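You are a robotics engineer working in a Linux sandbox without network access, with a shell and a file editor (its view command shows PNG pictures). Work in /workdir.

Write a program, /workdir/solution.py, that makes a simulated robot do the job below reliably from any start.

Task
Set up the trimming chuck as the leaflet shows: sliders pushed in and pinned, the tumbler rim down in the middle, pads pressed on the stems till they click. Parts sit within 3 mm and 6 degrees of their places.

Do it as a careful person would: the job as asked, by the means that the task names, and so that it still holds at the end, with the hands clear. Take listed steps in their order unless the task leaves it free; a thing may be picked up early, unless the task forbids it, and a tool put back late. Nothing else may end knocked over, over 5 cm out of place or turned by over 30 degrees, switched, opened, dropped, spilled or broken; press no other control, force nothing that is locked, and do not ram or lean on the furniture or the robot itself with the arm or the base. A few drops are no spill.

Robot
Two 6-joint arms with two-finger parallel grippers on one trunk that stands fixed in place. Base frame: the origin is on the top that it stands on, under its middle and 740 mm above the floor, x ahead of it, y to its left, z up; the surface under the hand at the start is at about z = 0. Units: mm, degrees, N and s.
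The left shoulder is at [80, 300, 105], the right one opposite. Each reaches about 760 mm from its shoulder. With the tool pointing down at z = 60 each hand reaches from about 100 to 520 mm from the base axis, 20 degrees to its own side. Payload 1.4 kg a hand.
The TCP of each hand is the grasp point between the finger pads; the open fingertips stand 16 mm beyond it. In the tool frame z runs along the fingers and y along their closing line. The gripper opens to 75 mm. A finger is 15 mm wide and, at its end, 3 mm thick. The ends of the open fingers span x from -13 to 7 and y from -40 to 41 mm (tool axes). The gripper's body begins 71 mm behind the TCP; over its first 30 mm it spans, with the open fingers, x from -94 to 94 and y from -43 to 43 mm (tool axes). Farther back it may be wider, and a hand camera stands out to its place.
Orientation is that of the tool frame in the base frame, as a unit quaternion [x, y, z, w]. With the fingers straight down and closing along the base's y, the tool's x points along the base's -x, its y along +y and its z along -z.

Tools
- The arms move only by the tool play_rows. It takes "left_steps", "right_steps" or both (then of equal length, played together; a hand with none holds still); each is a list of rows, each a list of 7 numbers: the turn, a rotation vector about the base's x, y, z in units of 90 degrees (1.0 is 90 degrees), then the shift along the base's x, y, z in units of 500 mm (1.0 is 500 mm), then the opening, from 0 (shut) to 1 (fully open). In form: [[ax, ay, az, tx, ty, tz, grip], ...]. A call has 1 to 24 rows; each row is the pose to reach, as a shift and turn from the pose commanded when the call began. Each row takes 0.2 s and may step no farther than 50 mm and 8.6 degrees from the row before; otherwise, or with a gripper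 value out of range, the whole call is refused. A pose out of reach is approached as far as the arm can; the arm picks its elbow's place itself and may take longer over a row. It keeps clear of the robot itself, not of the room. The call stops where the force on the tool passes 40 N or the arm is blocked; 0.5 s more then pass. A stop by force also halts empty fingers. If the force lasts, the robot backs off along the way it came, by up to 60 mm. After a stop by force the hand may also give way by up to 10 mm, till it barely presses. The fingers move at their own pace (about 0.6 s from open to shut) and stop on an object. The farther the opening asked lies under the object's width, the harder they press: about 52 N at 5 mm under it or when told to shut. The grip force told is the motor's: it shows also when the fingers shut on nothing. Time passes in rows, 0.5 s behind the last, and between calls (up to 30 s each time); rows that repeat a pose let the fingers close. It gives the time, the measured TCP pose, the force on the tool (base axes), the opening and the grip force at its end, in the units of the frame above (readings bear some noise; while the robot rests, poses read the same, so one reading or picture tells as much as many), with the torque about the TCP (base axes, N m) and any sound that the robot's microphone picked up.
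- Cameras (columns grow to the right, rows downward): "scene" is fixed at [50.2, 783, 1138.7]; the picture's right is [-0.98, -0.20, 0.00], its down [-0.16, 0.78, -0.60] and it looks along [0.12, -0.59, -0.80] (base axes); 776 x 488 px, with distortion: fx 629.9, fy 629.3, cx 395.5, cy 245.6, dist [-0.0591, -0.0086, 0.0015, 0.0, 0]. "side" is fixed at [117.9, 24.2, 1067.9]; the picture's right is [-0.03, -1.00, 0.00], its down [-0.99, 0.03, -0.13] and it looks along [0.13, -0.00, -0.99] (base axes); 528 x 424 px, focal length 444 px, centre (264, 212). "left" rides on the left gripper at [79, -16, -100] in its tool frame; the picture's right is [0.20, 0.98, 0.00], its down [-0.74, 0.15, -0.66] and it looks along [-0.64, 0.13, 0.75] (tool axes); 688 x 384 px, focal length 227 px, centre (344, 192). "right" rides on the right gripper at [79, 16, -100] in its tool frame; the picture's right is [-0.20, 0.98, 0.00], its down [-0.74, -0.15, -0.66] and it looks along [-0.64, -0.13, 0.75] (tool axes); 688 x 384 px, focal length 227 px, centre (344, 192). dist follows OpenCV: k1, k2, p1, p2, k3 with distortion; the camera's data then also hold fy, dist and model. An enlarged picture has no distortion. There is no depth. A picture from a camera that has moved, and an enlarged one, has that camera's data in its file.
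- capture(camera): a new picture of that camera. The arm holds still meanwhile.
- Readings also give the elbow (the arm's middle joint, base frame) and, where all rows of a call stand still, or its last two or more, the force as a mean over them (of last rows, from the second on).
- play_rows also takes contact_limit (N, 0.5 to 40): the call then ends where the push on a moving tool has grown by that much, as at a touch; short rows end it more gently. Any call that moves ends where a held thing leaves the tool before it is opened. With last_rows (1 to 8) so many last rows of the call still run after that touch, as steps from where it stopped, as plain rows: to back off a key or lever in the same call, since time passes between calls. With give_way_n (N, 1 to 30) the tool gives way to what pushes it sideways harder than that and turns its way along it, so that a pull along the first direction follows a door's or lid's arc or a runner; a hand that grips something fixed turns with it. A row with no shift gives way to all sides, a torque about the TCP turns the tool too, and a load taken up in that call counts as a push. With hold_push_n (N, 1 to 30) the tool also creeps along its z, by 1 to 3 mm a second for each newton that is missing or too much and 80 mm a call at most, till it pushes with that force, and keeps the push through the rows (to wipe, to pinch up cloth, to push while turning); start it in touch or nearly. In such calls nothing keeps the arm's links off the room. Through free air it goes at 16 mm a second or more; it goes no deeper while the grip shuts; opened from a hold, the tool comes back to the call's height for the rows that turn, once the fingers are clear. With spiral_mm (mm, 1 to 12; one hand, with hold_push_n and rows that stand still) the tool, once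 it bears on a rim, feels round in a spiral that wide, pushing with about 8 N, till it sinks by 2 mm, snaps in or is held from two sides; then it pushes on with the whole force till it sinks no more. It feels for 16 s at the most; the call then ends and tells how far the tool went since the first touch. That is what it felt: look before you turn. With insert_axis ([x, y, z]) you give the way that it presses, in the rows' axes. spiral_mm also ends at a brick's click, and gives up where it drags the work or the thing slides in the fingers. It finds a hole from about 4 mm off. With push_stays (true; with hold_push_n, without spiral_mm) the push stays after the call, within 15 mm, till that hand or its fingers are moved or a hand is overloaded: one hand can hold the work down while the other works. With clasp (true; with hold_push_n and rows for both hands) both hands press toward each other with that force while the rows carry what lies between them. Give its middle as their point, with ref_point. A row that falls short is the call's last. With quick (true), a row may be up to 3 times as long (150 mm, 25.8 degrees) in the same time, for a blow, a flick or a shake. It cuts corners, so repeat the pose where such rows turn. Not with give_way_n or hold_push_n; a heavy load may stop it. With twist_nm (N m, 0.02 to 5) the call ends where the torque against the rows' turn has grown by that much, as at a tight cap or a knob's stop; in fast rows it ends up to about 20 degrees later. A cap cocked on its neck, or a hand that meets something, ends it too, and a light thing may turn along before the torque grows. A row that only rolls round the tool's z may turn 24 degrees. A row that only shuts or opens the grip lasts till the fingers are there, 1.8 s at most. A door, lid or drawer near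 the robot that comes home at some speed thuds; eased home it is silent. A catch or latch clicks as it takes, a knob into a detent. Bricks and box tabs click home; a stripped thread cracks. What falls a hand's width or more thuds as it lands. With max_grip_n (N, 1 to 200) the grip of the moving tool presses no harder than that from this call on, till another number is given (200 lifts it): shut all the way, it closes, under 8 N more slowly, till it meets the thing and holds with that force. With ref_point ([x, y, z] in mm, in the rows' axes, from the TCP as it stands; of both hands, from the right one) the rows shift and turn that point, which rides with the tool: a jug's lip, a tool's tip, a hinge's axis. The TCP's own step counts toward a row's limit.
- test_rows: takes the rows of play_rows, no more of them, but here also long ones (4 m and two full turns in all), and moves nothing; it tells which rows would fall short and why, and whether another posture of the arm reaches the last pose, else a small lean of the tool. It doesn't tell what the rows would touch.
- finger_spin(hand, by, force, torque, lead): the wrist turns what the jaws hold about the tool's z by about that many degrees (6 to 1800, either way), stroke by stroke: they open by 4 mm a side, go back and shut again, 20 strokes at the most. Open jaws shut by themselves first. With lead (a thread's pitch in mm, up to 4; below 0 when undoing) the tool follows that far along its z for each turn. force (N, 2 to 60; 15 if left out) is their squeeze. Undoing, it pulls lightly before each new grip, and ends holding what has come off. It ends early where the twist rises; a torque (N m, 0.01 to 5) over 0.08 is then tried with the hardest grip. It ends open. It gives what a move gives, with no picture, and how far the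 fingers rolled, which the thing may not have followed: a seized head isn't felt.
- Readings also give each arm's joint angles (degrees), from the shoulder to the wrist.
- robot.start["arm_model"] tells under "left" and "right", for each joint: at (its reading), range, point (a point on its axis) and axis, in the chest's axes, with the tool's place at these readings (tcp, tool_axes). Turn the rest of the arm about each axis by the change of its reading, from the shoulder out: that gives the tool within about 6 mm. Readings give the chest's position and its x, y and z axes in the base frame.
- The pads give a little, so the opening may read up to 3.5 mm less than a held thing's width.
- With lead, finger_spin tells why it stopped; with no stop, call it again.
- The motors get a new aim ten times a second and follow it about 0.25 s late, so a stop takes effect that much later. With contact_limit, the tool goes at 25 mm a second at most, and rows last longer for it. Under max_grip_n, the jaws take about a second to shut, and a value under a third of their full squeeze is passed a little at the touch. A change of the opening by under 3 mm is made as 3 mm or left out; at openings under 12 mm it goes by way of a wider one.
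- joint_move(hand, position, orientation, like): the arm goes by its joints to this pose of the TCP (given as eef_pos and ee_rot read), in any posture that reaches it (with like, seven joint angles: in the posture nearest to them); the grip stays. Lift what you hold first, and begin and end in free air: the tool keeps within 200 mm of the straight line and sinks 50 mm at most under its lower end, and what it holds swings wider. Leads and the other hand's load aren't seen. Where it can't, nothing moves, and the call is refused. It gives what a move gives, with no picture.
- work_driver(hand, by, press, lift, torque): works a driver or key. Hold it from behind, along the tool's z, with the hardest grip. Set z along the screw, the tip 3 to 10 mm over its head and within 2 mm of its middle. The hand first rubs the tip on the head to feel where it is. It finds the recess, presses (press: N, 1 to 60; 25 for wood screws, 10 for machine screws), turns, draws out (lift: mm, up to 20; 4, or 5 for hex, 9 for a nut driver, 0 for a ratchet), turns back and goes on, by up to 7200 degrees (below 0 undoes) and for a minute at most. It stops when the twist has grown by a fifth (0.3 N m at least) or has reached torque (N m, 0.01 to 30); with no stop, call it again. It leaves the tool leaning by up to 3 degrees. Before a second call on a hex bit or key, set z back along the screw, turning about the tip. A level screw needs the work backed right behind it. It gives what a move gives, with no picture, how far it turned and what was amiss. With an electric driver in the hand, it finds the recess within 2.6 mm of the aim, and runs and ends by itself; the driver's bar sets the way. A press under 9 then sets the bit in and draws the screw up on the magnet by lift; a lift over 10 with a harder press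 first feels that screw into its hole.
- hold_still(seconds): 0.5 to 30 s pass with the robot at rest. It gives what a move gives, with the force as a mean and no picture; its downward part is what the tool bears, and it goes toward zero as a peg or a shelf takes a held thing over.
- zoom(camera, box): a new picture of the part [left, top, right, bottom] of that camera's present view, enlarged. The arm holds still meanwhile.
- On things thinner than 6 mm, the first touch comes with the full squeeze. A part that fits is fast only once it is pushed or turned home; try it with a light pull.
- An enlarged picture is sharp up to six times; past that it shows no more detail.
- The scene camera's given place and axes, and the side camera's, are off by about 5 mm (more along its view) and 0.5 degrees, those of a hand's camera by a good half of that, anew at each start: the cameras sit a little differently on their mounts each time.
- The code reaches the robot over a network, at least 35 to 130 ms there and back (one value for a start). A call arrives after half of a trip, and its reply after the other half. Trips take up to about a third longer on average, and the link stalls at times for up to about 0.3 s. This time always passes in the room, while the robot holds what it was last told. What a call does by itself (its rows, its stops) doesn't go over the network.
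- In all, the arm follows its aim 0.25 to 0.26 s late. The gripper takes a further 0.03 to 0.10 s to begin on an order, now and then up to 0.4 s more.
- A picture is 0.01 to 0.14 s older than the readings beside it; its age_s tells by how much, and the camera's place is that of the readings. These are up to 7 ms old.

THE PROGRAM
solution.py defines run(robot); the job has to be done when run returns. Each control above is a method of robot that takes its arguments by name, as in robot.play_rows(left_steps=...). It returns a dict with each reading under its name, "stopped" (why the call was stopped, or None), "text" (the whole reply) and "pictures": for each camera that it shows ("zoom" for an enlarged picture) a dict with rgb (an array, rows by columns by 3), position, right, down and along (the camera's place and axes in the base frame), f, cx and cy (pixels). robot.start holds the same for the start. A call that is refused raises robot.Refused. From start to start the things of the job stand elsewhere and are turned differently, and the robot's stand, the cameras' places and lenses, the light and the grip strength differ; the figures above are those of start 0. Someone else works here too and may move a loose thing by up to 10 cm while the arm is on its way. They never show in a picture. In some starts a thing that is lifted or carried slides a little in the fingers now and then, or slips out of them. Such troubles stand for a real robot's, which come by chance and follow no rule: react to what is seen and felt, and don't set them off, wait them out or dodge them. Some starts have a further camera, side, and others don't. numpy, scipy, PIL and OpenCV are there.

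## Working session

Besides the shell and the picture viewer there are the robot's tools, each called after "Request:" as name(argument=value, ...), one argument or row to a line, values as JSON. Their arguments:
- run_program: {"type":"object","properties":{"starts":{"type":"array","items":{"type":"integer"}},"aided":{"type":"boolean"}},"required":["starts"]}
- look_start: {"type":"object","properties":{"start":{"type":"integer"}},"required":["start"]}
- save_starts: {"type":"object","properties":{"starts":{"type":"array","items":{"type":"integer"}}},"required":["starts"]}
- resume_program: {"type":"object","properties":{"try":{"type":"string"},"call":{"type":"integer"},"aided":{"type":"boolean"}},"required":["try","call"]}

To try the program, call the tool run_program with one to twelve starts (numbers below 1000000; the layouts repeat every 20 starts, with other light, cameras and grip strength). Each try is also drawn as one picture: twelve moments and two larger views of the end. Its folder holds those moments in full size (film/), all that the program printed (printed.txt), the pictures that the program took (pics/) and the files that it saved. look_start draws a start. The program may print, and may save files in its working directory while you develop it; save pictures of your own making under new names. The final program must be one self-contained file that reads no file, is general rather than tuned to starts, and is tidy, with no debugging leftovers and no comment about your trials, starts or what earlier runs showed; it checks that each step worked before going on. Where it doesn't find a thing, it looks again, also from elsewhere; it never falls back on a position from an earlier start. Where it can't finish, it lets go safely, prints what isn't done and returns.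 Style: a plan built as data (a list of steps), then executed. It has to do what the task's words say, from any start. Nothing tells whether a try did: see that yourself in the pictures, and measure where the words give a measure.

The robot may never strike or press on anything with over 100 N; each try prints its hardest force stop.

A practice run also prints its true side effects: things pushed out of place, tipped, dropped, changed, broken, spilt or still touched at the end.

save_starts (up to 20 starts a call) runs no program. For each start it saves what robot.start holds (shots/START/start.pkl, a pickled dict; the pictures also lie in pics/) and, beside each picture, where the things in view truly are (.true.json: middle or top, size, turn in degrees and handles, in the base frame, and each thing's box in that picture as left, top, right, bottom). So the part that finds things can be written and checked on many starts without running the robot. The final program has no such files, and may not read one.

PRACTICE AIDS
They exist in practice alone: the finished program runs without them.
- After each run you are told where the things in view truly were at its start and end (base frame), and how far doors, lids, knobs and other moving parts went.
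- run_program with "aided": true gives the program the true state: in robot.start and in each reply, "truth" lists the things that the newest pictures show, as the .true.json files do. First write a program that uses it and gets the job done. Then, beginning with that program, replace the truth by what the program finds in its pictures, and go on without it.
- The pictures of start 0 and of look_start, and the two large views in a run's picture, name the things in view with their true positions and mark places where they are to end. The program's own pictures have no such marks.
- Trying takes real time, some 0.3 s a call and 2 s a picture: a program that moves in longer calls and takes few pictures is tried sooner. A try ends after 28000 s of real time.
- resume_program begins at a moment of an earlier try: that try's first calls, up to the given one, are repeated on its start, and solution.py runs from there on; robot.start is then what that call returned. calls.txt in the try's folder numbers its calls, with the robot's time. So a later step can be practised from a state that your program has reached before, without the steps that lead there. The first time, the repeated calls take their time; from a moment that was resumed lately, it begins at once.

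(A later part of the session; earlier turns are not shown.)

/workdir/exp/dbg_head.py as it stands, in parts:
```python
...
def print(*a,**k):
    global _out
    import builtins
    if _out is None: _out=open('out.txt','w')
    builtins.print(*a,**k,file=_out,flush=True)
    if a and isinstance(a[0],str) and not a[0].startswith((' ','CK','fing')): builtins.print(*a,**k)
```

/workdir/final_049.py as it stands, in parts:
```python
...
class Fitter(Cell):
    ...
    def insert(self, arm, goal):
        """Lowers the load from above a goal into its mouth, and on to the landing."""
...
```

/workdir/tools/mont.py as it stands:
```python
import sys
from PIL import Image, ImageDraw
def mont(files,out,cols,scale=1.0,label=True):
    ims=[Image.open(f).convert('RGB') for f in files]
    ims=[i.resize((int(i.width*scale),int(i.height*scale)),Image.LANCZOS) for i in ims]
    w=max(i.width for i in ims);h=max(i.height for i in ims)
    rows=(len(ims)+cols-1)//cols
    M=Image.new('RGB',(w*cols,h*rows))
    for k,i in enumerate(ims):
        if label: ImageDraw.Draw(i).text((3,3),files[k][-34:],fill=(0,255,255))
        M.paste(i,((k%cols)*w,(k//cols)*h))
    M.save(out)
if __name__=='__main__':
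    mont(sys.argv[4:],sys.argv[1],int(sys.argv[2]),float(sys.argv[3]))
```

View /workdir/v/end048.png

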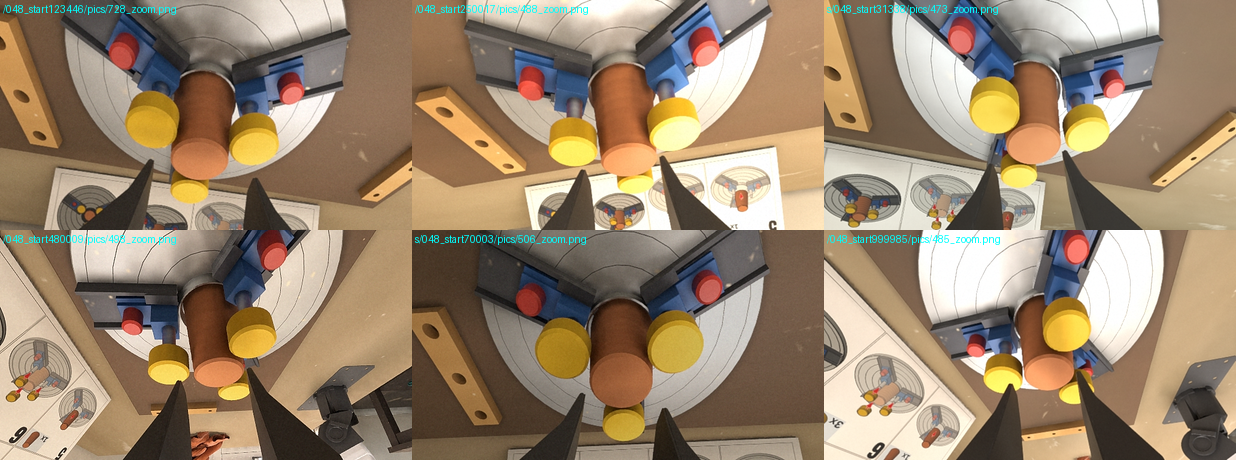

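Request:
run_program(
  starts=[726,745,768,791,812,834],
)

```text
start 726: the program ran to its end; ended at 719 s after 451 calls; force stops 0; side effects: none; picture: runs/049_start726/film.png
truly, at the start (base frame, mm): jaw slider middle [454.0, 239.0, 26.0], turned -27.0 degrees; locking pin middle [445.0, 315.0, 30.0], turned -90.0 degrees; jaw stem middle [445.0, -125.0, 42.0], turned -90.0 degrees; jaw slider middle [342.0, 224.0, 26.0], turned 115.0 degrees; locking pin middle [390.0, 315.0, 30.0], turned -90.0 degrees; jaw stem middle [395.0, -125.0, 42.0], turned -90.0 degrees; jaw slider middle [181.0, 213.0, 14.0], turned 177.0 degrees; locking pin middle [335.0, 315.0, 30.0], turned -90.0 degrees; jaw stem middle [345.0, -125.0, 42.0], turned -90.0 degrees; upturned tumbler middle [237.0, -114.0, 55.0], turned 5.0 degrees; jaw pad middle [506.0, -244.0, 17.0], turned -80.0 degrees; jaw pad middle [445.0, -269.0, 17.0], turned 132.0 degrees; jaw pad middle [196.0, -194.0, 17.0], turned 91.0 degrees; chuck plate middle [355.0, 50.0, 28.0], turned -90.0 degrees; chuck board middle [355.0, 50.0, 14.0], turned -90.0 degrees; chuck leaflet middle [618.0, 74.0, 133.0], turned -89.0 degrees
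truly, at the end (base frame, mm): jaw slider middle [414.0, 50.0, 50.0], turned 0.0 degrees; locking pin middle [429.0, 50.0, 46.0], turned -94.0 degrees; jaw stem middle [396.0, 50.0, 74.0], turned -76.0 degrees; jaw slider middle [325.0, 101.0, 50.0], turned 120.0 degrees; locking pin middle [318.0, 114.0, 46.0], turned -149.0 degrees; jaw stem middle [334.0, 86.0, 74.0], turned -59.0 degrees; jaw slider middle [326.0, -1.0, 50.0], turned -120.0 degrees; locking pin middle [318.0, -14.0, 46.0], turned 152.0 degrees; jaw stem middle [335.0, 15.0, 74.0], turned -75.0 degrees; upturned tumbler middle [354.0, 51.0, 71.0], turned 17.0 degrees; jaw pad middle [396.0, 50.0, 102.0], turned -79.0 degrees; jaw pad middle [335.0, 15.0, 102.0], turned -116.0 degrees; jaw pad middle [334.0, 86.0, 102.0], turned 154.0 degrees; orange t-shirt middle [364.0, 632.0, 32.0], its own corners (two of the hem, then the upper outer ends) [[359.0, 711.0, 1.0], [369.0, 639.0, 1.0], [266.0, 582.0, 1.0], [441.0, 687.0, 1.0]], the middle of its top edge [342.0, 548.0, 5.0], 21% lying open; chuck plate middle [355.0, 50.0, 28.0], turned -90.0 degrees; chuck board middle [355.0, 50.0, 14.0], turned -90.0 degrees
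Trouble with 'press pad 3 on till it clicks': the left arm was stopped: out of reach
Trouble with 'press pad 3 on till it clicks': the left arm was stopped: out of reach
The chuck is set up.

start 745: the program ran to its end; ended at 653 s after 437 calls; force stops 0; side effects: none; picture: runs/049_start745/film.png
truly, at the start (base frame, mm): jaw slider middle [441.0, 249.0, 26.0], turned -9.0 degrees; locking pin middle [395.0, 315.0, 30.0], turned -90.0 degrees; jaw stem middle [395.0, -125.0, 42.0], turned -90.0 degrees; jaw slider middle [313.0, 245.0, 26.0], turned 156.0 degrees; locking pin middle [340.0, 315.0, 30.0], turned -90.0 degrees; jaw stem middle [345.0, -125.0, 42.0], turned -90.0 degrees; jaw slider middle [135.0, 238.0, 19.0], turned -129.0 degrees; locking pin middle [285.0, 315.0, 30.0], turned -90.0 degrees; jaw stem middle [295.0, -125.0, 42.0], turned -90.0 degrees; upturned tumbler middle [210.0, -140.0, 55.0], turned -90.0 degrees; jaw pad middle [454.0, -250.0, 17.0], turned 136.0 degrees; jaw pad middle [344.0, -204.0, 22.0], turned 4.0 degrees; jaw pad middle [264.0, -205.0, 22.0], turned 90.0 degrees; chuck plate middle [305.0, 50.0, 28.0], turned -90.0 degrees; chuck board middle [305.0, 50.0, 14.0], turned -90.0 degrees; chuck leaflet middle [585.0, 36.0, 133.0], turned -89.0 degrees
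truly, at the end (base frame, mm): jaw slider middle [364.0, 50.0, 50.0], turned 1.0 degrees; locking pin middle [268.0, 114.0, 46.0], turned -152.0 degrees; jaw stem middle [346.0, 50.0, 74.0], turned -76.0 degrees; jaw slider middle [275.0, 101.0, 50.0], turned 120.0 degrees; locking pin middle [268.0, -14.0, 46.0], turned 166.0 degrees; jaw stem middle [284.0, 15.0, 74.0], turned -60.0 degrees; jaw slider middle [275.0, -1.0, 50.0], turned -120.0 degrees; locking pin middle [379.0, 50.0, 46.0], turned -103.0 degrees; jaw stem middle [284.0, 85.0, 74.0], turned -59.0 degrees; upturned tumbler middle [304.0, 49.0, 71.0], turned -75.0 degrees; jaw pad middle [346.0, 50.0, 102.0], turned 147.0 degrees; jaw pad middle [284.0, 15.0, 102.0], turned 49.0 degrees; jaw pad middle [284.0, 85.0, 102.0], turned 151.0 degrees; orange t-shirt middle [314.0, 632.0, 32.0], its own corners (two of the hem, then the upper outer ends) [[309.0, 711.0, 1.0], [319.0, 639.0, 1.0], [216.0, 582.0, 1.0], [391.0, 687.0, 1.0]], the middle of its top edge [292.0, 548.0, 5.0], 21% lying open; chuck plate middle [305.0, 50.0, 28.0], turned -90.0 degrees; chuck board middle [305.0, 50.0, 14.0], turned -90.0 degrees
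The chuck is set up.

start 768: the program ran to its end; ended at 684 s after 471 calls; force stops 0; side effects: none; picture: runs/049_start768/film.png
truly, at the start (base frame, mm): jaw slider middle [428.0, 209.0, 26.0], turned -166.0 degrees; locking pin middle [395.0, 265.0, 30.0], turned -90.0 degrees; jaw stem middle [395.0, -175.0, 42.0], turned -90.0 degrees; jaw slider middle [310.0, 175.0, 26.0], turned 0.0 degrees; locking pin middle [340.0, 265.0, 30.0], turned -90.0 degrees; jaw stem middle [345.0, -175.0, 42.0], turned -90.0 degrees; jaw slider middle [160.0, 180.0, 25.0], turned 43.0 degrees; locking pin middle [285.0, 265.0, 30.0], turned -90.0 degrees; jaw stem middle [295.0, -175.0, 42.0], turned -90.0 degrees; upturned tumbler middle [127.0, -187.0, 43.0], turned 130.0 degrees; jaw pad middle [427.0, -321.0, 17.0], turned 50.0 degrees; jaw pad middle [317.0, -276.0, 22.0], turned -93.0 degrees; jaw pad middle [231.0, -220.0, 22.0], turned -41.0 degrees; orange t-shirt middle [314.0, 582.0, 32.0], its own corners (two of the hem, then the upper outer ends) [[309.0, 661.0, 1.0], [319.0, 589.0, 1.0], [216.0, 532.0, 1.0], [391.0, 637.0, 1.0]], the middle of its top edge [292.0, 498.0, 5.0], 21% lying open; chuck plate middle [305.0, 0.0, 28.0], turned -90.0 degrees; chuck board middle [305.0, 0.0, 14.0], turned -90.0 degrees
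truly, at the end (base frame, mm): jaw slider middle [275.0, -51.0, 50.0], turned -120.0 degrees; locking pin middle [268.0, -64.0, 46.0], turned 175.0 degrees; jaw stem middle [284.0, -36.0, 74.0], turned -59.0 degrees; jaw slider middle [364.0, 0.0, 50.0], turned 0.0 degrees; locking pin middle [268.0, 64.0, 46.0], turned -145.0 degrees; jaw stem middle [346.0, -1.0, 74.0], turned -74.0 degrees; jaw slider middle [275.0, 51.0, 50.0], turned 120.0 degrees; locking pin middle [379.0, 0.0, 46.0], turned -76.0 degrees; jaw stem middle [284.0, 35.0, 74.0], turned -60.0 degrees; upturned tumbler middle [304.0, -1.0, 71.0], turned 158.0 degrees; jaw pad middle [346.0, -1.0, 102.0], turned 163.0 degrees; jaw pad middle [284.0, 35.0, 102.0], turned 46.0 degrees; jaw pad middle [284.0, -36.0, 102.0], turned -10.0 degrees; orange t-shirt middle [314.0, 582.0, 32.0], its own corners (two of the hem, then the upper outer ends) [[309.0, 661.0, 1.0], [319.0, 589.0, 1.0], [216.0, 532.0, 1.0], [391.0, 637.0, 1.0]], the middle of its top edge [292.0, 498.0, 5.0], 21% lying open; chuck plate middle [305.0, 0.0, 28.0], turned -90.0 degrees; chuck board middle [305.0, 0.0, 14.0], turned -90.0 degrees
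Trouble with 'pin slider 3': the pin didn't go in
The chuck is set up.

start 791: the program ran to its end; ended at 678 s after 451 calls; force stops 0; side effects: none; picture: runs/049_start791/film.png
truly, at the start (base frame, mm): jaw slider middle [462.0, 216.0, 26.0], turned -119.0 degrees; locking pin middle [445.0, 315.0, 30.0], turned -90.0 degrees; jaw stem middle [445.0, -125.0, 42.0], turned -90.0 degrees; jaw slider middle [360.0, 225.0, 26.0], turned 0.0 degrees; locking pin middle [390.0, 315.0, 30.0], turned -90.0 degrees; jaw stem middle [395.0, -125.0, 42.0], turned -90.0 degrees; jaw slider middle [272.0, 225.0, 26.0], turned 0.0 degrees; locking pin middle [264.0, 291.0, 29.0], turned 97.0 degrees; jaw stem middle [345.0, -125.0, 42.0], turned -90.0 degrees; upturned tumbler middle [152.0, -153.0, 24.0], turned -96.0 degrees; jaw pad middle [478.0, -220.0, 22.0], turned -165.0 degrees; jaw pad middle [398.0, -198.0, 22.0], turned 91.0 degrees; jaw pad middle [314.0, -205.0, 22.0], turned 90.0 degrees; chuck plate middle [355.0, 50.0, 28.0], turned -90.0 degrees; chuck board middle [355.0, 50.0, 14.0], turned -90.0 degrees; chuck leaflet middle [633.0, 133.0, 133.0], turned -93.0 degrees
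truly, at the end (base frame, mm): jaw slider middle [326.0, 101.0, 50.0], turned 120.0 degrees; locking pin middle [318.0, 114.0, 46.0], turned -151.0 degrees; jaw stem middle [335.0, 86.0, 74.0], turned -63.0 degrees; jaw slider middle [414.0, 50.0, 50.0], turned 0.0 degrees; locking pin middle [318.0, -14.0, 46.0], turned 153.0 degrees; jaw stem middle [396.0, 51.0, 74.0], turned -78.0 degrees; jaw slider middle [325.0, -1.0, 50.0], turned -119.0 degrees; locking pin middle [429.0, 50.0, 46.0], turned 101.0 degrees; jaw stem middle [334.0, 15.0, 74.0], turned -75.0 degrees; upturned tumbler middle [354.0, 50.0, 71.0], turned 149.0 degrees; jaw pad middle [396.0, 51.0, 102.0], turned -146.0 degrees; jaw pad middle [334.0, 15.0, 102.0], turned 138.0 degrees; jaw pad middle [335.0, 86.0, 102.0], turned 103.0 degrees; orange t-shirt middle [364.0, 632.0, 32.0], its own corners (two of the hem, then the upper outer ends) [[359.0, 711.0, 1.0], [369.0, 639.0, 1.0], [266.0, 582.0, 1.0], [441.0, 687.0, 1.0]], the middle of its top edge [342.0, 548.0, 5.0], 21% lying open; chuck plate middle [355.0, 50.0, 28.0], turned -90.0 degrees; chuck board middle [355.0, 50.0, 14.0], turned -90.0 degrees
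The chuck is set up.

start 812: the program ran to its end; ended at 659 s after 420 calls; force stops 0; side effects: none; picture: runs/049_start812/film.png
truly, at the start (base frame, mm): jaw slider middle [488.0, 232.0, 26.0], turned -140.0 degrees; locking pin middle [445.0, 315.0, 30.0], turned -90.0 degrees; jaw stem middle [445.0, -125.0, 42.0], turned -90.0 degrees; jaw slider middle [373.0, 265.0, 26.0], turned 147.0 degrees; locking pin middle [390.0, 315.0, 30.0], turned -90.0 degrees; jaw stem middle [395.0, -125.0, 42.0], turned -90.0 degrees; jaw slider middle [192.0, 89.0, 19.0], turned 101.0 degrees; locking pin middle [335.0, 315.0, 30.0], turned -90.0 degrees; jaw stem middle [345.0, -125.0, 42.0], turned -90.0 degrees; upturned tumbler middle [168.0, -154.0, 43.0], turned 149.0 degrees; jaw pad middle [450.0, -205.0, 22.0], turned 90.0 degrees; jaw pad middle [508.0, -217.0, 16.0], turned -36.0 degrees; jaw pad middle [314.0, -205.0, 22.0], turned 90.0 degrees; chuck plate middle [355.0, 50.0, 28.0], turned -90.0 degrees; chuck board middle [355.0, 50.0, 14.0], turned -90.0 degrees; chuck leaflet middle [635.0, 61.0, 133.0], turned -91.0 degrees
truly, at the end (base frame, mm): jaw slider middle [326.0, -1.0, 50.0], turned -119.0 degrees; locking pin middle [318.0, 114.0, 46.0], turned -160.0 degrees; jaw stem middle [395.0, 50.0, 74.0], turned -59.0 degrees; jaw slider middle [325.0, 101.0, 50.0], turned 120.0 degrees; locking pin middle [429.0, 50.0, 46.0], turned -90.0 degrees; jaw stem middle [334.0, 85.0, 74.0], turned -74.0 degrees; jaw slider middle [414.0, 50.0, 50.0], turned 0.0 degrees; locking pin middle [318.0, -14.0, 46.0], turned 150.0 degrees; jaw stem middle [334.0, 15.0, 74.0], turned -76.0 degrees; upturned tumbler middle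 [354.0, 50.0, 71.0], turned 150.0 degrees; jaw pad middle [334.0, 85.0, 102.0], turned 163.0 degrees; jaw pad middle [395.0, 50.0, 102.0], turned -32.0 degrees; jaw pad middle [334.0, 15.0, 102.0], turned 136.0 degrees; orange t-shirt middle [364.0, 632.0, 32.0], its own corners (two of the hem, then the upper outer ends) [[359.0, 711.0, 1.0], [369.0, 639.0, 1.0], [266.0, 582.0, 1.0], [441.0, 687.0, 1.0]], the middle of its top edge [342.0, 548.0, 5.0], 21% lying open; chuck plate middle [355.0, 50.0, 28.0], turned -90.0 degrees; chuck board middle [355.0, 50.0, 14.0], turned -90.0 degrees
The chuck is set up.

start 834: the program ran to its end; ended at 653 s after 423 calls; force stops 0; side effects: none; picture: runs/049_start834/film.png
truly, at the start (base frame, mm): jaw slider middle [428.0, 309.0, 26.0], turned -151.0 degrees; locking pin middle [395.0, 365.0, 30.0], turned -90.0 degrees; jaw stem middle [395.0, -75.0, 42.0], turned -90.0 degrees; jaw slider middle [324.0, 294.0, 26.0], turned 69.0 degrees; locking pin middle [340.0, 365.0, 30.0], turned -90.0 degrees; jaw stem middle [345.0, -75.0, 42.0], turned -90.0 degrees; jaw slider middle [216.0, 267.0, 26.0], turned 149.0 degrees; locking pin middle [285.0, 365.0, 30.0], turned -90.0 degrees; jaw stem middle [295.0, -75.0, 42.0], turned -90.0 degrees; upturned tumbler middle [113.0, -87.0, 43.0], turned -138.0 degrees; jaw pad middle [455.0, -145.0, 17.0], turned -138.0 degrees; jaw pad middle [193.0, -133.0, 22.0], turned 34.0 degrees; jaw pad middle [264.0, -155.0, 22.0], turned 90.0 degrees; chuck plate middle [305.0, 100.0, 28.0], turned -90.0 degrees; chuck board middle [305.0, 100.0, 14.0], turned -90.0 degrees; chuck leaflet middle [582.0, 119.0, 133.0], turned -93.0 degrees
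truly, at the end (base frame, mm): jaw slider middle [275.0, 151.0, 50.0], turned 119.0 degrees; locking pin middle [268.0, 164.0, 46.0], turned -162.0 degrees; jaw stem middle [285.0, 65.0, 74.0], turned -60.0 degrees; jaw slider middle [364.0, 100.0, 50.0], turned 1.0 degrees; locking pin middle [268.0, 36.0, 46.0], turned 146.0 degrees; jaw stem middle [284.0, 135.0, 74.0], turned -75.0 degrees; jaw slider middle [276.0, 49.0, 50.0], turned -120.0 degrees; locking pin middle [379.0, 100.0, 46.0], turned -112.0 degrees; jaw stem middle [346.0, 100.0, 74.0], turned -60.0 degrees; upturned tumbler middle [305.0, 101.0, 71.0], turned -50.0 degrees; jaw pad middle [285.0, 65.0, 102.0], turned -109.0 degrees; jaw pad middle [284.0, 135.0, 102.0], turned 50.0 degrees; jaw pad middle [346.0, 100.0, 102.0], turned 118.0 degrees; orange t-shirt middle [314.0, 682.0, 32.0], its own corners (two of the hem, then the upper outer ends) [[309.0, 761.0, 1.0], [319.0, 689.0, 1.0], [216.0, 632.0, 1.0], [391.0, 737.0, 1.0]], the middle of its top edge [292.0, 598.0, 5.0], 21% lying open; chuck plate middle [305.0, 100.0, 28.0], turned -90.0 degrees; chuck board middle [305.0, 100.0, 14.0], turned -90.0 degrees
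The chuck is set up.
```

Request:
run_program(
  starts=[847,863,877,899,910,936],
)

```text
start 847: the program ran to its end; ended at 719 s after 454 calls; force stops 0; side effects: none; picture: runs/050_start847/film.png
truly, at the start (base frame, mm): jaw slider middle [448.0, 225.0, 26.0], turned 0.0 degrees; locking pin middle [445.0, 315.0, 30.0], turned -90.0 degrees; jaw stem middle [445.0, -125.0, 42.0], turned -90.0 degrees; jaw slider middle [360.0, 225.0, 26.0], turned 0.0 degrees; locking pin middle [390.0, 315.0, 30.0], turned -90.0 degrees; jaw stem middle [395.0, -125.0, 42.0], turned -90.0 degrees; jaw slider middle [272.0, 211.0, 26.0], turned 92.0 degrees; locking pin middle [335.0, 315.0, 30.0], turned -90.0 degrees; jaw stem middle [345.0, -125.0, 42.0], turned -90.0 degrees; upturned tumbler middle [130.0, -140.0, 24.0], turned 78.0 degrees; jaw pad middle [473.0, -253.0, 22.0], turned 84.0 degrees; jaw pad middle [407.0, -280.0, 17.0], turned 177.0 degrees; jaw pad middle [285.0, -181.0, 22.0], turned -7.0 degrees; chuck plate middle [355.0, 50.0, 28.0], turned -90.0 degrees; chuck board middle [355.0, 50.0, 14.0], turned -90.0 degrees; chuck leaflet middle [627.0, 61.0, 133.0], turned -85.0 degrees
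truly, at the end (base frame, mm): jaw slider middle [414.0, 50.0, 50.0], turned 0.0 degrees; locking pin middle [429.0, 50.0, 46.0], turned -91.0 degrees; jaw stem middle [396.0, 50.0, 74.0], turned -76.0 degrees; jaw slider middle [326.0, -1.0, 50.0], turned -120.0 degrees; locking pin middle [318.0, 114.0, 46.0], turned -149.0 degrees; jaw stem middle [335.0, 85.0, 74.0], turned -60.0 degrees; jaw slider middle [325.0, 101.0, 50.0], turned 120.0 degrees; locking pin middle [318.0, -14.0, 46.0], turned 166.0 degrees; jaw stem middle [334.0, 15.0, 74.0], turned -76.0 degrees; upturned tumbler middle [355.0, 51.0, 71.0], turned -161.0 degrees; jaw pad middle [396.0, 50.0, 102.0], turned 108.0 degrees; jaw pad middle [334.0, 15.0, 102.0], turned -80.0 degrees; jaw pad middle [335.0, 85.0, 102.0], turned 14.0 degrees; orange t-shirt middle [364.0, 632.0, 32.0], its own corners (two of the hem, then the upper outer ends) [[359.0, 711.0, 1.0], [369.0, 639.0, 1.0], [266.0, 582.0, 1.0], [441.0, 687.0, 1.0]], the middle of its top edge [342.0, 548.0, 5.0], 21% lying open; chuck plate middle [355.0, 50.0, 28.0], turned -90.0 degrees; chuck board middle [355.0, 50.0, 14.0], turned -90.0 degrees
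The chuck is set up.

start 863: the program ran to its end; ended at 687 s after 462 calls; force stops 0; side effects: none; picture: runs/050_start863/film.png
truly, at the start (base frame, mm): jaw slider middle [448.0, 325.0, 26.0], turned 0.0 degrees; locking pin middle [445.0, 415.0, 30.0], turned -90.0 degrees; jaw stem middle [445.0, -25.0, 42.0], turned -90.0 degrees; jaw slider middle [360.0, 325.0, 26.0], turned 0.0 degrees; locking pin middle [390.0, 415.0, 30.0], turned -90.0 degrees; jaw stem middle [395.0, -25.0, 42.0], turned -90.0 degrees; jaw slider middle [185.0, 0.0, 14.0], turned -91.0 degrees; locking pin middle [335.0, 415.0, 30.0], turned -90.0 degrees; jaw stem middle [345.0, -25.0, 42.0], turned -90.0 degrees; upturned tumbler middle [260.0, -40.0, 55.0], turned -90.0 degrees; jaw pad middle [516.0, -110.0, 17.0], turned -95.0 degrees; jaw pad middle [421.0, -180.0, 17.0], turned -178.0 degrees; jaw pad middle [314.0, -105.0, 22.0], turned 90.0 degrees; chuck plate middle [355.0, 150.0, 28.0], turned -90.0 degrees; chuck board middle [355.0, 150.0, 14.0], turned -90.0 degrees; chuck leaflet middle [625.0, 180.0, 133.0], turned -90.0 degrees
truly, at the end (base frame, mm): jaw slider middle [325.0, 99.0, 50.0], turned -120.0 degrees; locking pin middle [318.0, 86.0, 46.0], turned 135.0 degrees; jaw stem middle [335.0, 115.0, 74.0], turned -75.0 degrees; jaw slider middle [414.0, 150.0, 50.0], turned -1.0 degrees; locking pin middle [429.0, 150.0, 46.0], turned -103.0 degrees; jaw stem middle [396.0, 150.0, 74.0], turned -59.0 degrees; jaw slider middle [325.0, 201.0, 50.0], turned 120.0 degrees; locking pin middle [318.0, 214.0, 46.0], turned -17.0 degrees; jaw stem middle [334.0, 185.0, 74.0], turned -59.0 degrees; upturned tumbler middle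 [355.0, 151.0, 71.0], turned -33.0 degrees; jaw pad middle [334.0, 185.0, 102.0], turned -56.0 degrees; jaw pad middle [335.0, 115.0, 102.0], turned -42.0 degrees; jaw pad middle [396.0, 150.0, 102.0], turned 39.0 degrees; chuck plate middle [355.0, 150.0, 28.0], turned -90.0 degrees; chuck board middle [355.0, 150.0, 14.0], turned -90.0 degrees; orange t-shirt middle [364.0, 732.0, 32.0], its own corners (two of the hem, then the upper outer ends) [[359.0, 811.0, 1.0], [369.0, 739.0, 1.0], [266.0, 682.0, 1.0], [441.0, 787.0, 1.0]], the middle of its top edge [342.0, 648.0, 5.0], 21% lying open
The chuck is set up.

start 877: the program ran to its end; ended at 637 s after 419 calls; force stops 0; side effects: none; picture: runs/050_start877/film.png
truly, at the start (base frame, mm): jaw slider middle [511.0, 134.0, 19.0], turned -90.0 degrees; locking pin middle [500.0, 299.0, 17.0], turned 173.0 degrees; jaw stem middle [445.0, -125.0, 42.0], turned -90.0 degrees; jaw slider middle [349.0, 251.0, 26.0], turned -117.0 degrees; locking pin middle [425.0, 292.0, 29.0], turned -32.0 degrees; jaw stem middle [395.0, -125.0, 42.0], turned -90.0 degrees; jaw slider middle [198.0, 232.0, 21.0], turned -119.0 degrees; locking pin middle [335.0, 315.0, 30.0], turned -90.0 degrees; jaw stem middle [345.0, -125.0, 42.0], turned -90.0 degrees; upturned tumbler middle [182.0, -108.0, 43.0], turned 19.0 degrees; jaw pad middle [464.0, -173.0, 22.0], turned -134.0 degrees; jaw pad middle [479.0, -258.0, 22.0], turned -48.0 degrees; jaw pad middle [263.0, -189.0, 22.0], turned -139.0 degrees; chuck plate middle [355.0, 50.0, 28.0], turned -90.0 degrees; chuck board middle [355.0, 50.0, 14.0], turned -90.0 degrees; chuck leaflet middle [635.0, 50.0, 133.0], turned -90.0 degrees
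truly, at the end (base frame, mm): jaw slider middle [325.0, -1.0, 50.0], turned -120.0 degrees; locking pin middle [429.0, 50.0, 46.0], turned 173.0 degrees; jaw stem middle [396.0, 50.0, 74.0], turned -76.0 degrees; jaw slider middle [325.0, 101.0, 50.0], turned 120.0 degrees; locking pin middle [318.0, 114.0, 46.0], turned -93.0 degrees; jaw stem middle [334.0, 85.0, 74.0], turned -60.0 degrees; jaw slider middle [414.0, 50.0, 50.0], turned 0.0 degrees; locking pin middle [318.0, -14.0, 46.0], turned 166.0 degrees; jaw stem middle [334.0, 15.0, 74.0], turned -74.0 degrees; upturned tumbler middle [354.0, 51.0, 71.0], turned 49.0 degrees; jaw pad middle [334.0, 15.0, 102.0], turned -122.0 degrees; jaw pad middle [396.0, 50.0, 102.0], turned -23.0 degrees; jaw pad middle [334.0, 85.0, 102.0], turned -114.0 degrees; orange t-shirt middle [364.0, 632.0, 32.0], its own corners (two of the hem, then the upper outer ends) [[359.0, 711.0, 1.0], [369.0, 639.0, 1.0], [266.0, 582.0, 1.0], [441.0, 687.0, 1.0]], the middle of its top edge [342.0, 548.0, 5.0], 21% lying open; chuck plate middle [355.0, 50.0, 28.0], turned -90.0 degrees; chuck board middle [355.0, 50.0, 14.0], turned -90.0 degrees
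The chuck is set up.

start 899: the program ran to its end; ended at 602 s after 413 calls; force stops 0; side effects: none; picture: runs/050_start899/film.png
truly, at the start (base frame, mm): jaw slider middle [411.0, 125.0, 26.0], turned 59.0 degrees; locking pin middle [433.0, 215.0, 29.0], turned -179.0 degrees; jaw stem middle [395.0, -225.0, 42.0], turned -90.0 degrees; jaw slider middle [330.0, 129.0, 26.0], turned 156.0 degrees; locking pin middle [340.0, 215.0, 30.0], turned -90.0 degrees; jaw stem middle [345.0, -225.0, 42.0], turned -90.0 degrees; jaw slider middle [247.0, 139.0, 26.0], turned 146.0 degrees; locking pin middle [285.0, 215.0, 30.0], turned -90.0 degrees; jaw stem middle [295.0, -225.0, 42.0], turned -90.0 degrees; upturned tumbler middle [137.0, -231.0, 48.0], turned 151.0 degrees; jaw pad middle [440.0, -291.0, 22.0], turned -22.0 degrees; jaw pad middle [431.0, -358.0, 22.0], turned 26.0 degrees; jaw pad middle [267.0, -263.0, 22.0], turned -171.0 degrees; orange t-shirt middle [314.0, 532.0, 32.0], its own corners (two of the hem, then the upper outer ends) [[309.0, 611.0, 1.0], [319.0, 539.0, 1.0], [216.0, 482.0, 1.0], [391.0, 587.0, 1.0]], the middle of its top edge [292.0, 448.0, 5.0], 21% lying open; chuck plate middle [305.0, -50.0, 28.0], turned -90.0 degrees; chuck board middle [305.0, -50.0, 14.0], turned -90.0 degrees
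truly, at the end (base frame, mm): jaw slider middle [364.0, -50.0, 50.0], turned 0.0 degrees; locking pin middle [268.0, -114.0, 46.0], turned 68.0 degrees; jaw stem middle [285.0, -86.0, 74.0], turned -58.0 degrees; jaw slider middle [276.0, 1.0, 50.0], turned 119.0 degrees; locking pin middle [268.0, 14.0, 46.0], turned -141.0 degrees; jaw stem middle [345.0, -50.0, 74.0], turned -57.0 degrees; jaw slider middle [276.0, -101.0, 50.0], turned -120.0 degrees; locking pin middle [379.0, -50.0, 46.0], turned -65.0 degrees; jaw stem middle [285.0, -15.0, 74.0], turned -45.0 degrees; upturned tumbler middle [306.0, -49.0, 71.0], turned -145.0 degrees; jaw pad middle [345.0, -50.0, 102.0], turned -7.0 degrees; jaw pad middle [285.0, -86.0, 102.0], turned 89.0 degrees; jaw pad middle [285.0, -15.0, 102.0], turned -95.0 degrees; orange t-shirt middle [314.0, 532.0, 32.0], its own corners (two of the hem, then the upper outer ends) [[309.0, 611.0, 1.0], [319.0, 539.0, 1.0], [216.0, 482.0, 1.0], [391.0, 587.0, 1.0]], the middle of its top edge [292.0, 448.0, 5.0], 21% lying open; chuck plate middle [305.0, -50.0, 28.0], turned -90.0 degrees; chuck board middle [305.0, -50.0, 14.0], turned -90.0 degrees
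The chuck is set up.

start 910: the program ran to its end; ended at 630 s after 412 calls; force stops 0; side effects: none; picture: runs/050_start910/film.png
truly, at the start (base frame, mm): jaw slider middle [491.0, 212.0, 26.0], turned 102.0 degrees; locking pin middle [445.0, 315.0, 30.0], turned -90.0 degrees; jaw stem middle [445.0, -125.0, 42.0], turned -90.0 degrees; jaw slider middle [342.0, 216.0, 26.0], turned -170.0 degrees; locking pin middle [390.0, 315.0, 30.0], turned -90.0 degrees; jaw stem middle [395.0, -125.0, 42.0], turned -90.0 degrees; jaw slider middle [195.0, 235.0, 14.0], turned 78.0 degrees; locking pin middle [335.0, 315.0, 30.0], turned -90.0 degrees; jaw stem middle [345.0, -125.0, 42.0], turned -90.0 degrees; upturned tumbler middle [223.0, -116.0, 55.0], turned -83.0 degrees; jaw pad middle [446.0, -173.0, 22.0], turned -155.0 degrees; jaw pad middle [473.0, -270.0, 17.0], turned -24.0 degrees; jaw pad middle [314.0, -205.0, 22.0], turned 90.0 degrees; chuck plate middle [355.0, 50.0, 28.0], turned -90.0 degrees; chuck board middle [355.0, 50.0, 14.0], turned -90.0 degrees; orange t-shirt middle [364.0, 632.0, 32.0], its own corners (two of the hem, then the upper outer ends) [[359.0, 711.0, 1.0], [369.0, 639.0, 1.0], [266.0, 582.0, 1.0], [441.0, 687.0, 1.0]], the middle of its top edge [342.0, 548.0, 5.0], 21% lying open
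truly, at the end (base frame, mm): jaw slider middle [414.0, 50.0, 50.0], turned 0.0 degrees; locking pin middle [429.0, 50.0, 46.0], turned -96.0 degrees; jaw stem middle [396.0, 50.0, 74.0], turned -77.0 degrees; jaw slider middle [326.0, -1.0, 50.0], turned -120.0 degrees; locking pin middle [318.0, -14.0, 46.0], turned 171.0 degrees; jaw stem middle [334.0, 85.0, 74.0], turned -59.0 degrees; jaw slider middle [325.0, 101.0, 50.0], turned 120.0 degrees; locking pin middle [318.0, 114.0, 46.0], turned -150.0 degrees; jaw stem middle [335.0, 15.0, 74.0], turned -76.0 degrees; upturned tumbler middle [354.0, 51.0, 71.0], turned -38.0 degrees; jaw pad middle [335.0, 15.0, 102.0], turned -143.0 degrees; jaw pad middle [396.0, 50.0, 102.0], turned 61.0 degrees; jaw pad middle [334.0, 85.0, 102.0], turned 164.0 degrees; orange t-shirt middle [364.0, 632.0, 32.0], its own corners (two of the hem, then the upper outer ends) [[359.0, 711.0, 1.0], [369.0, 639.0, 1.0], [266.0, 582.0, 1.0], [441.0, 687.0, 1.0]], the middle of its top edge [342.0, 548.0, 5.0], 21% lying open; chuck plate middle [355.0, 50.0, 28.0], turned -90.0 degrees; chuck board middle [355.0, 50.0, 14.0], turned -90.0 degrees
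The chuck is set up.

start 936: the program ran to its end; ended at 1183 s after 604 calls; force stops 0; side effects: none; picture: runs/050_start936/film.png
truly, at the start (base frame, mm): jaw slider middle [460.0, 256.0, 26.0], turned -118.0 degrees; locking pin middle [445.0, 315.0, 30.0], turned -90.0 degrees; jaw stem middle [445.0, -125.0, 42.0], turned -90.0 degrees; jaw slider middle [360.0, 225.0, 26.0], turned 0.0 degrees; locking pin middle [390.0, 315.0, 30.0], turned -90.0 degrees; jaw stem middle [395.0, -125.0, 42.0], turned -90.0 degrees; jaw slider middle [182.0, 193.0, 14.0], turned -50.0 degrees; locking pin middle [335.0, 315.0, 30.0], turned -90.0 degrees; jaw stem middle [345.0, -125.0, 42.0], turned -90.0 degrees; upturned tumbler middle [131.0, -154.0, 24.0], turned 89.0 degrees; jaw pad middle [515.0, -173.0, 17.0], turned -93.0 degrees; jaw pad middle [484.0, -250.0, 22.0], turned 155.0 degrees; jaw pad middle [320.0, -229.0, 22.0], turned -168.0 degrees; chuck plate middle [355.0, 50.0, 28.0], turned -90.0 degrees; chuck board middle [355.0, 50.0, 14.0], turned -90.0 degrees; chuck leaflet middle [631.0, 129.0, 133.0], turned -88.0 degrees
truly, at the end (base frame, mm): jaw slider middle [325.0, 101.0, 50.0], turned 119.0 degrees; locking pin middle [318.0, 114.0, 46.0], turned -150.0 degrees; jaw stem middle [395.0, 50.0, 74.0], turned -75.0 degrees; jaw slider middle [414.0, 50.0, 50.0], turned 1.0 degrees; locking pin middle [429.0, 50.0, 46.0], turned -99.0 degrees; jaw stem middle [334.0, 85.0, 74.0], turned -60.0 degrees; jaw slider middle [325.0, -2.0, 50.0], turned -120.0 degrees; locking pin middle [317.0, -14.0, 46.0], turned -176.0 degrees; jaw stem middle [333.0, 14.0, 74.0], turned -75.0 degrees; upturned tumbler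 middle [354.0, 49.0, 71.0], turned -150.0 degrees; jaw pad middle [334.0, 85.0, 102.0], turned 37.0 degrees; jaw pad middle [333.0, 14.0, 102.0], turned -156.0 degrees; jaw pad middle [395.0, 50.0, 102.0], turned -153.0 degrees; orange t-shirt middle [364.0, 632.0, 32.0], its own corners (two of the hem, then the upper outer ends) [[359.0, 711.0, 1.0], [369.0, 639.0, 1.0], [266.0, 582.0, 1.0], [441.0, 687.0, 1.0]], the middle of its top edge [342.0, 548.0, 5.0], 21% lying open; chuck plate middle [355.0, 50.0, 28.0], turned -90.0 degrees; chuck board middle [355.0, 50.0, 14.0], turned -90.0 degrees
Trouble with 'push slider 3 in': the fingers didn't close on the slider
Trouble with 'push slider 3 in': the fingers didn't close on the slider
Trouble with 'push slider 3 in': the slider has slipped out
The slider has slipped out of the left hand.
Trouble with 'push slider 3 in': the left arm was stopped: out of reach
Trouble with 'push slider 3 in': the left arm was stopped: out of reach
Trouble with 'push slider 3 in': no hand can bring a slider to its place
Trouble with 'push slider 3 in': the slider has slipped out
The slider has slipped out of the left hand.
Trouble with 'push slider 3 in': the slider has slipped out
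The slider has slipped out of the left hand.
The chuck is set up.
```

```bash
cd /workdir
python3 - <<'EOF'
import glob,sys
sys.path.insert(0,'/workdir/tools')
from mont import mont
fs=[sorted(glob.glob(d+'/pics/*zoom*.png'),key=lambda f:int(f.split('/')[-1].split('_')[0]))[-1] for d in sorted(glob.glob('/workdir/runs/049_*')+glob.glob('/workdir/runs/050_*'))]
mont(fs,'/workdir/v/end050.png',4,0.48)
EOF
head -3 runs/050_start936/calls.txt | cut -c1-300; awk 'NR>=95 && NR<=330' runs/050_start936/calls.txt | cut -c1-110 | grep -n -i -E "max_grip|stop|joint_move" | head -50
```

```text
1 0.8 s joint_move
2 2.8 s play_rows
3 3.6 s joint_move
53:147 328.2 s joint_move
63:157 367.2 s joint_move
```

View /workdir/v/end050.png

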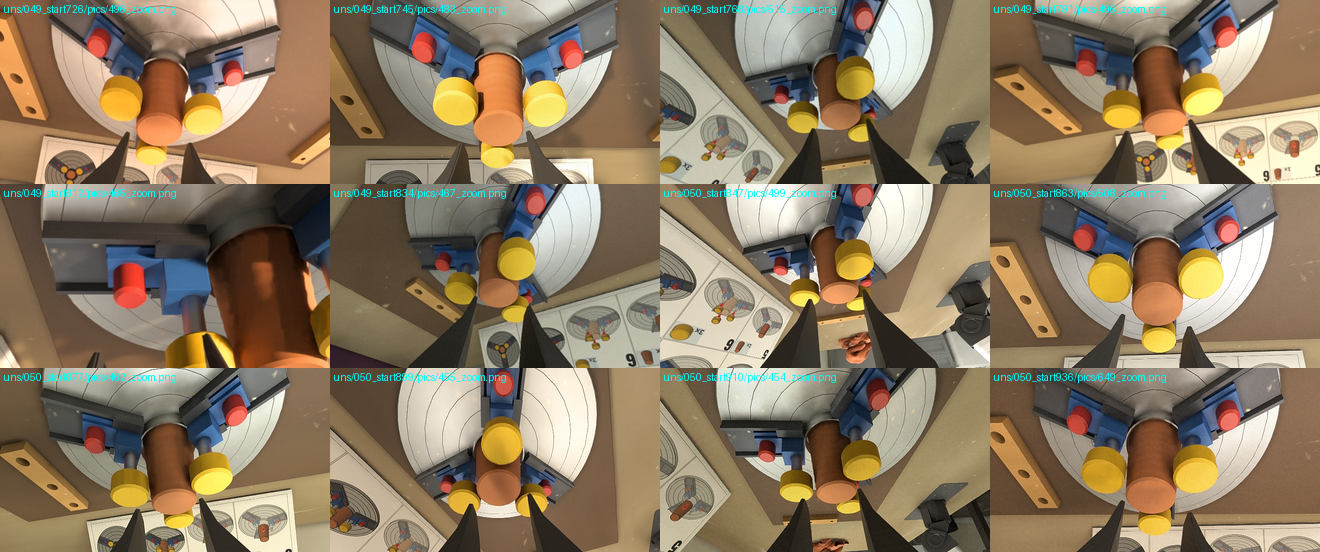

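View /workdir/runs/050_start936/film.png

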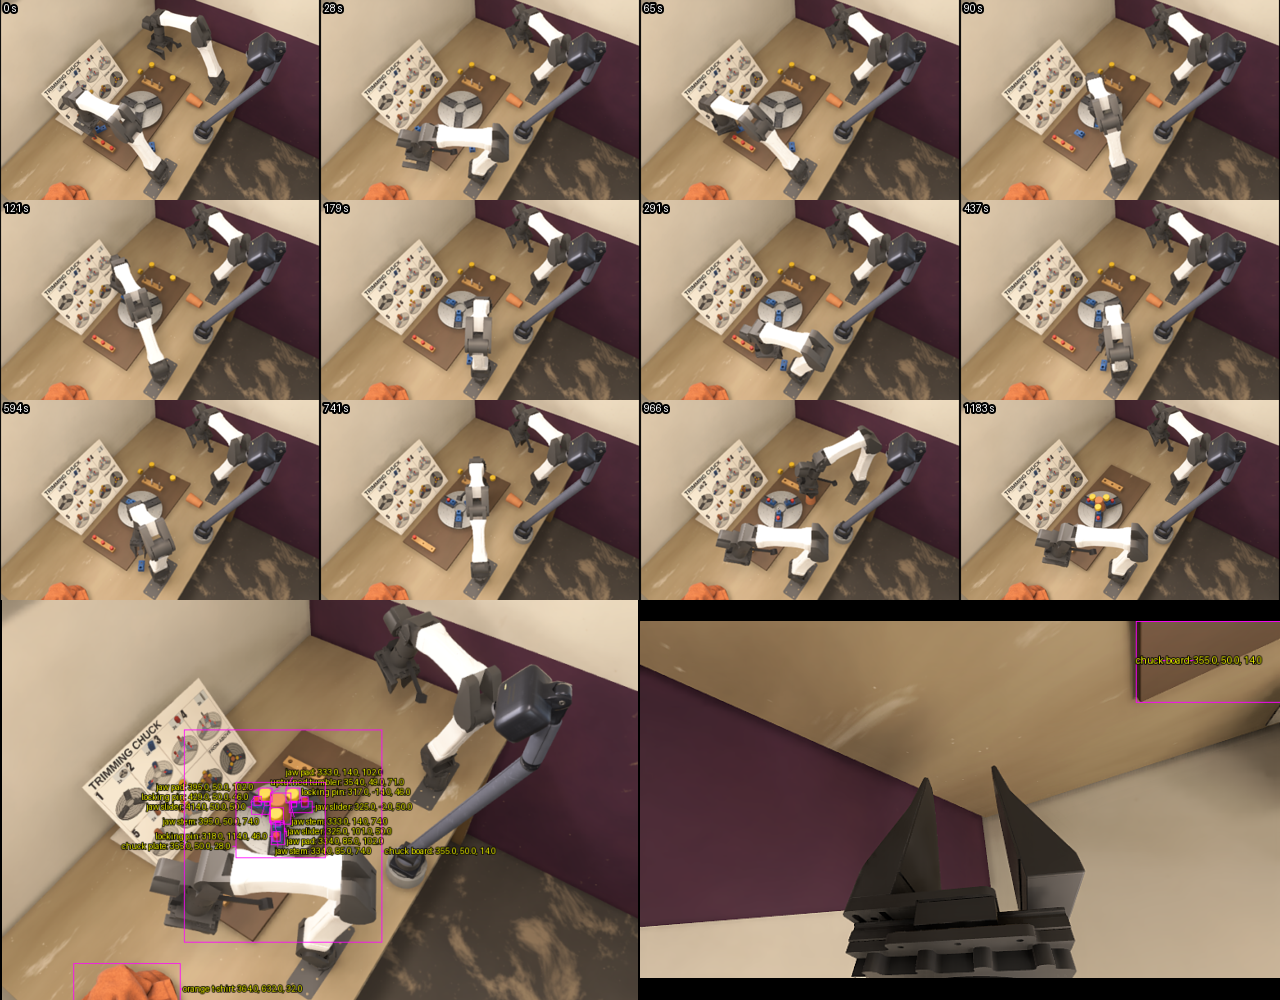

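```bash
cd /workdir && sed -n 88,215p runs/050_start936/calls.txt | awk '{printf "%s:%s:%s  ", $1,$2,substr($4,1,4)}'; echo; ls runs/050_start936/pics | grep png | sed -n 60,175p | tr '\n' ' '; echo; ls runs/049_start812/pics/*zoom*.png | tail -3
```

```text
88:141.8:capt  89:141.8:zoom  90:144.3:play  91:146.3:play  92:146.4:capt  93:146.5:zoom  94:150.6:play  95:150.7:capt  96:150.8:zoom  97:179.3:play  98:179.3:capt  99:179.4:zoom  100:180.9:play  101:182.8:play  102:182.9:capt  103:183.0:zoom  104:184.6:play  105:185.9:play  106:187.1:play  107:188.9:play  108:188.9:capt  109:218.2:play  110:218.3:capt  111:218.3:zoom  112:219.8:play  113:221.8:play  114:221.8:capt  115:221.9:zoom  116:223.5:play  117:224.9:play  118:226.3:play  119:228.0:play  120:228.1:capt  121:258.4:play  122:258.4:capt  123:258.5:zoom  124:259.9:play  125:261.9:play  126:262.0:capt  127:262.1:zoom  128:264.9:play  129:267.4:play  130:270.0:play  131:272.6:play  132:275.1:play  133:276.5:play  134:278.3:play  135:283.7:play  136:284.8:play  137:286.4:play  138:286.5:capt  139:290.6:play  140:290.7:capt  141:290.8:zoom  142:325.1:play  143:325.2:capt  144:325.3:zoom  145:326.7:play  146:327.5:play  147:328.2:join  148:329.0:play  149:330.2:play  150:332.2:play  151:332.2:capt  152:363.2:play  153:363.3:capt  154:363.3:zoom  155:364.8:play  156:366.4:play  157:367.2:join  158:368.1:play  159:369.5:play  160:371.3:play  161:371.4:capt  162:402.7:play  163:402.8:capt  164:404.8:play  165:404.9:capt  166:404.9:zoom  167:436.5:play  168:436.6:capt  169:436.6:zoom  170:438.1:play  171:440.1:play  172:440.1:capt  173:440.2:zoom  174:443.0:play  175:444.4:play  176:446.2:play  177:449.7:play  178:450.9:play  179:452.2:play  180:452.3:capt  181:454.4:play  182:454.5:capt  183:456.2:play  184:456.3:capt  185:458.5:play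  186:458.6:capt  187:460.7:play  188:460.8:capt  189:462.9:play  190:462.9:capt  191:497.7:play  192:497.8:capt  193:497.8:zoom  194:533.2:play  195:534.4:play  196:534.4:capt  197:534.5:zoom  198:535.9:play  199:537.9:play  200:538.0:capt  201:538.0:zoom  202:540.8:play  203:542.2:play  204:544.0:play  205:549.5:play  206:551.5:play  207:552.6:play  208:554.0:play  209:554.1:capt  210:558.8:play  211:558.8:capt  212:558.9:zoom  213:593.7:play  214:593.7:capt  215:593.8:zoom  
146_left.png 147_zoom.png 150_left.png 151_zoom.png 163_left.png 166_left.png 167_zoom.png 170_left.png 171_zoom.png 178_left.png 181_left.png 182_zoom.png 189_left.png 192_left.png 194_left.png 195_zoom.png 198_left.png 199_zoom.png 202_left.png 203_zoom.png 210_left.png 212_left.png 214_left.png 216_left.png 219_left.png 221_left.png 224_left.png 225_zoom.png 229_left.png 230_zoom.png 233_left.png 234_zoom.png 242_left.png 244_left.png 245_zoom.png 248_left.png 249_zoom.png 252_left.png 253_zoom.png 258_left.png 259_zoom.png 266_left.png 267_zoom.png 272_right.png 273_zoom.png 276_right.png 277_zoom.png 282_right.png 283_zoom.png 285_right.png 286_zoom.png 296_right.png 297_zoom.png 300_right.png 301_zoom.png 304_left.png 305_zoom.png 308_left.png 309_zoom.png 313_left.png 314_zoom.png 316_left.png 317_zoom.png 325_left.png 326_zoom.png 329_left.png 330_zoom.png 332_left.png 333_zoom.png 336_left.png 337_zoom.png 343_left.png 344_zoom.png 346_left.png 347_zoom.png 354_left.png 355_zoom.png 358_left.png 359_zoom.png 361_left.png 362_zoom.png 365_left.png 366_zoom.png 372_left.png 373_zoom.png 375_left.png 376_zoom.png 384_left.png 385_zoom.png 388_left.png 389_zoom.png 392_right.png 393_zoom.png 396_right.png 397_zoom.png 401_right.png 402_zoom.png 404_right.png 405_zoom.png 412_right.png 413_zoom.png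 416_right.png 417_zoom.png 419_right.png 420_zoom.png 423_right.png 424_zoom.png 428_right.png 429_zoom.png 431_right.png 432_zoom.png 438_right.png 439_zoom.png 442_right.png 443_zoom.png 446_right.png 
runs/049_start812/pics/458_zoom.png
runs/049_start812/pics/461_zoom.png
runs/049_start812/pics/465_zoom.png
```

```bash
cd /workdir && ls runs/050_start936/pics | grep png | sort -n | sed -n 1,75p | tr '\n' ' '; python3 - <<'EOF'
import glob,sys
sys.path.insert(0,'/workdir/tools')
from mont import mont
d='/workdir/runs/050_start936/pics/'
fs=sorted(glob.glob(d+'*.png'),key=lambda f:int(f.split('/')[-1].split('_')[0]))
sel=[f for f in fs if 108<=int(f.split('/')[-1].split('_')[0])<=260 and ('zoom' in f)]
print(len(sel))
mont(sel,'/workdir/v/a.png',5,0.42)
mont(['/workdir/runs/049_start812/pics/458_zoom.png','/workdir/runs/049_start812/pics/461_zoom.png'],'/workdir/v/b.png',2,0.5)
EOF
```

```text
000_left.png 000_right.png 000_scene.png 000_side.png 007_left.png 008_left.png 009_zoom.png 012_left.png 013_zoom.png 015_left.png 016_zoom.png 020_left.png 021_zoom.png 025_right.png 026_right.png 027_zoom.png 030_right.png 031_zoom.png 033_right.png 034_zoom.png 037_right.png 038_zoom.png 041_right.png 045_left.png 046_zoom.png 050_left.png 051_zoom.png 058_left.png 059_zoom.png 061_left.png 062_zoom.png 074_left.png 075_zoom.png 079_left.png 080_zoom.png 082_left.png 083_zoom.png 087_left.png 088_zoom.png 093_left.png 094_zoom.png 096_left.png 097_zoom.png 107_left.png 108_zoom.png 112_left.png 113_zoom.png 115_left.png 116_zoom.png 119_left.png 120_zoom.png 123_left.png 124_zoom.png 130_left.png 133_left.png 134_zoom.png 137_left.png 138_zoom.png 143_left.png 146_left.png 147_zoom.png 150_left.png 151_zoom.png 163_left.png 166_left.png 167_zoom.png 170_left.png 171_zoom.png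 178_left.png 181_left.png 182_zoom.png 189_left.png 192_left.png 194_left.png 195_zoom.png 22
```

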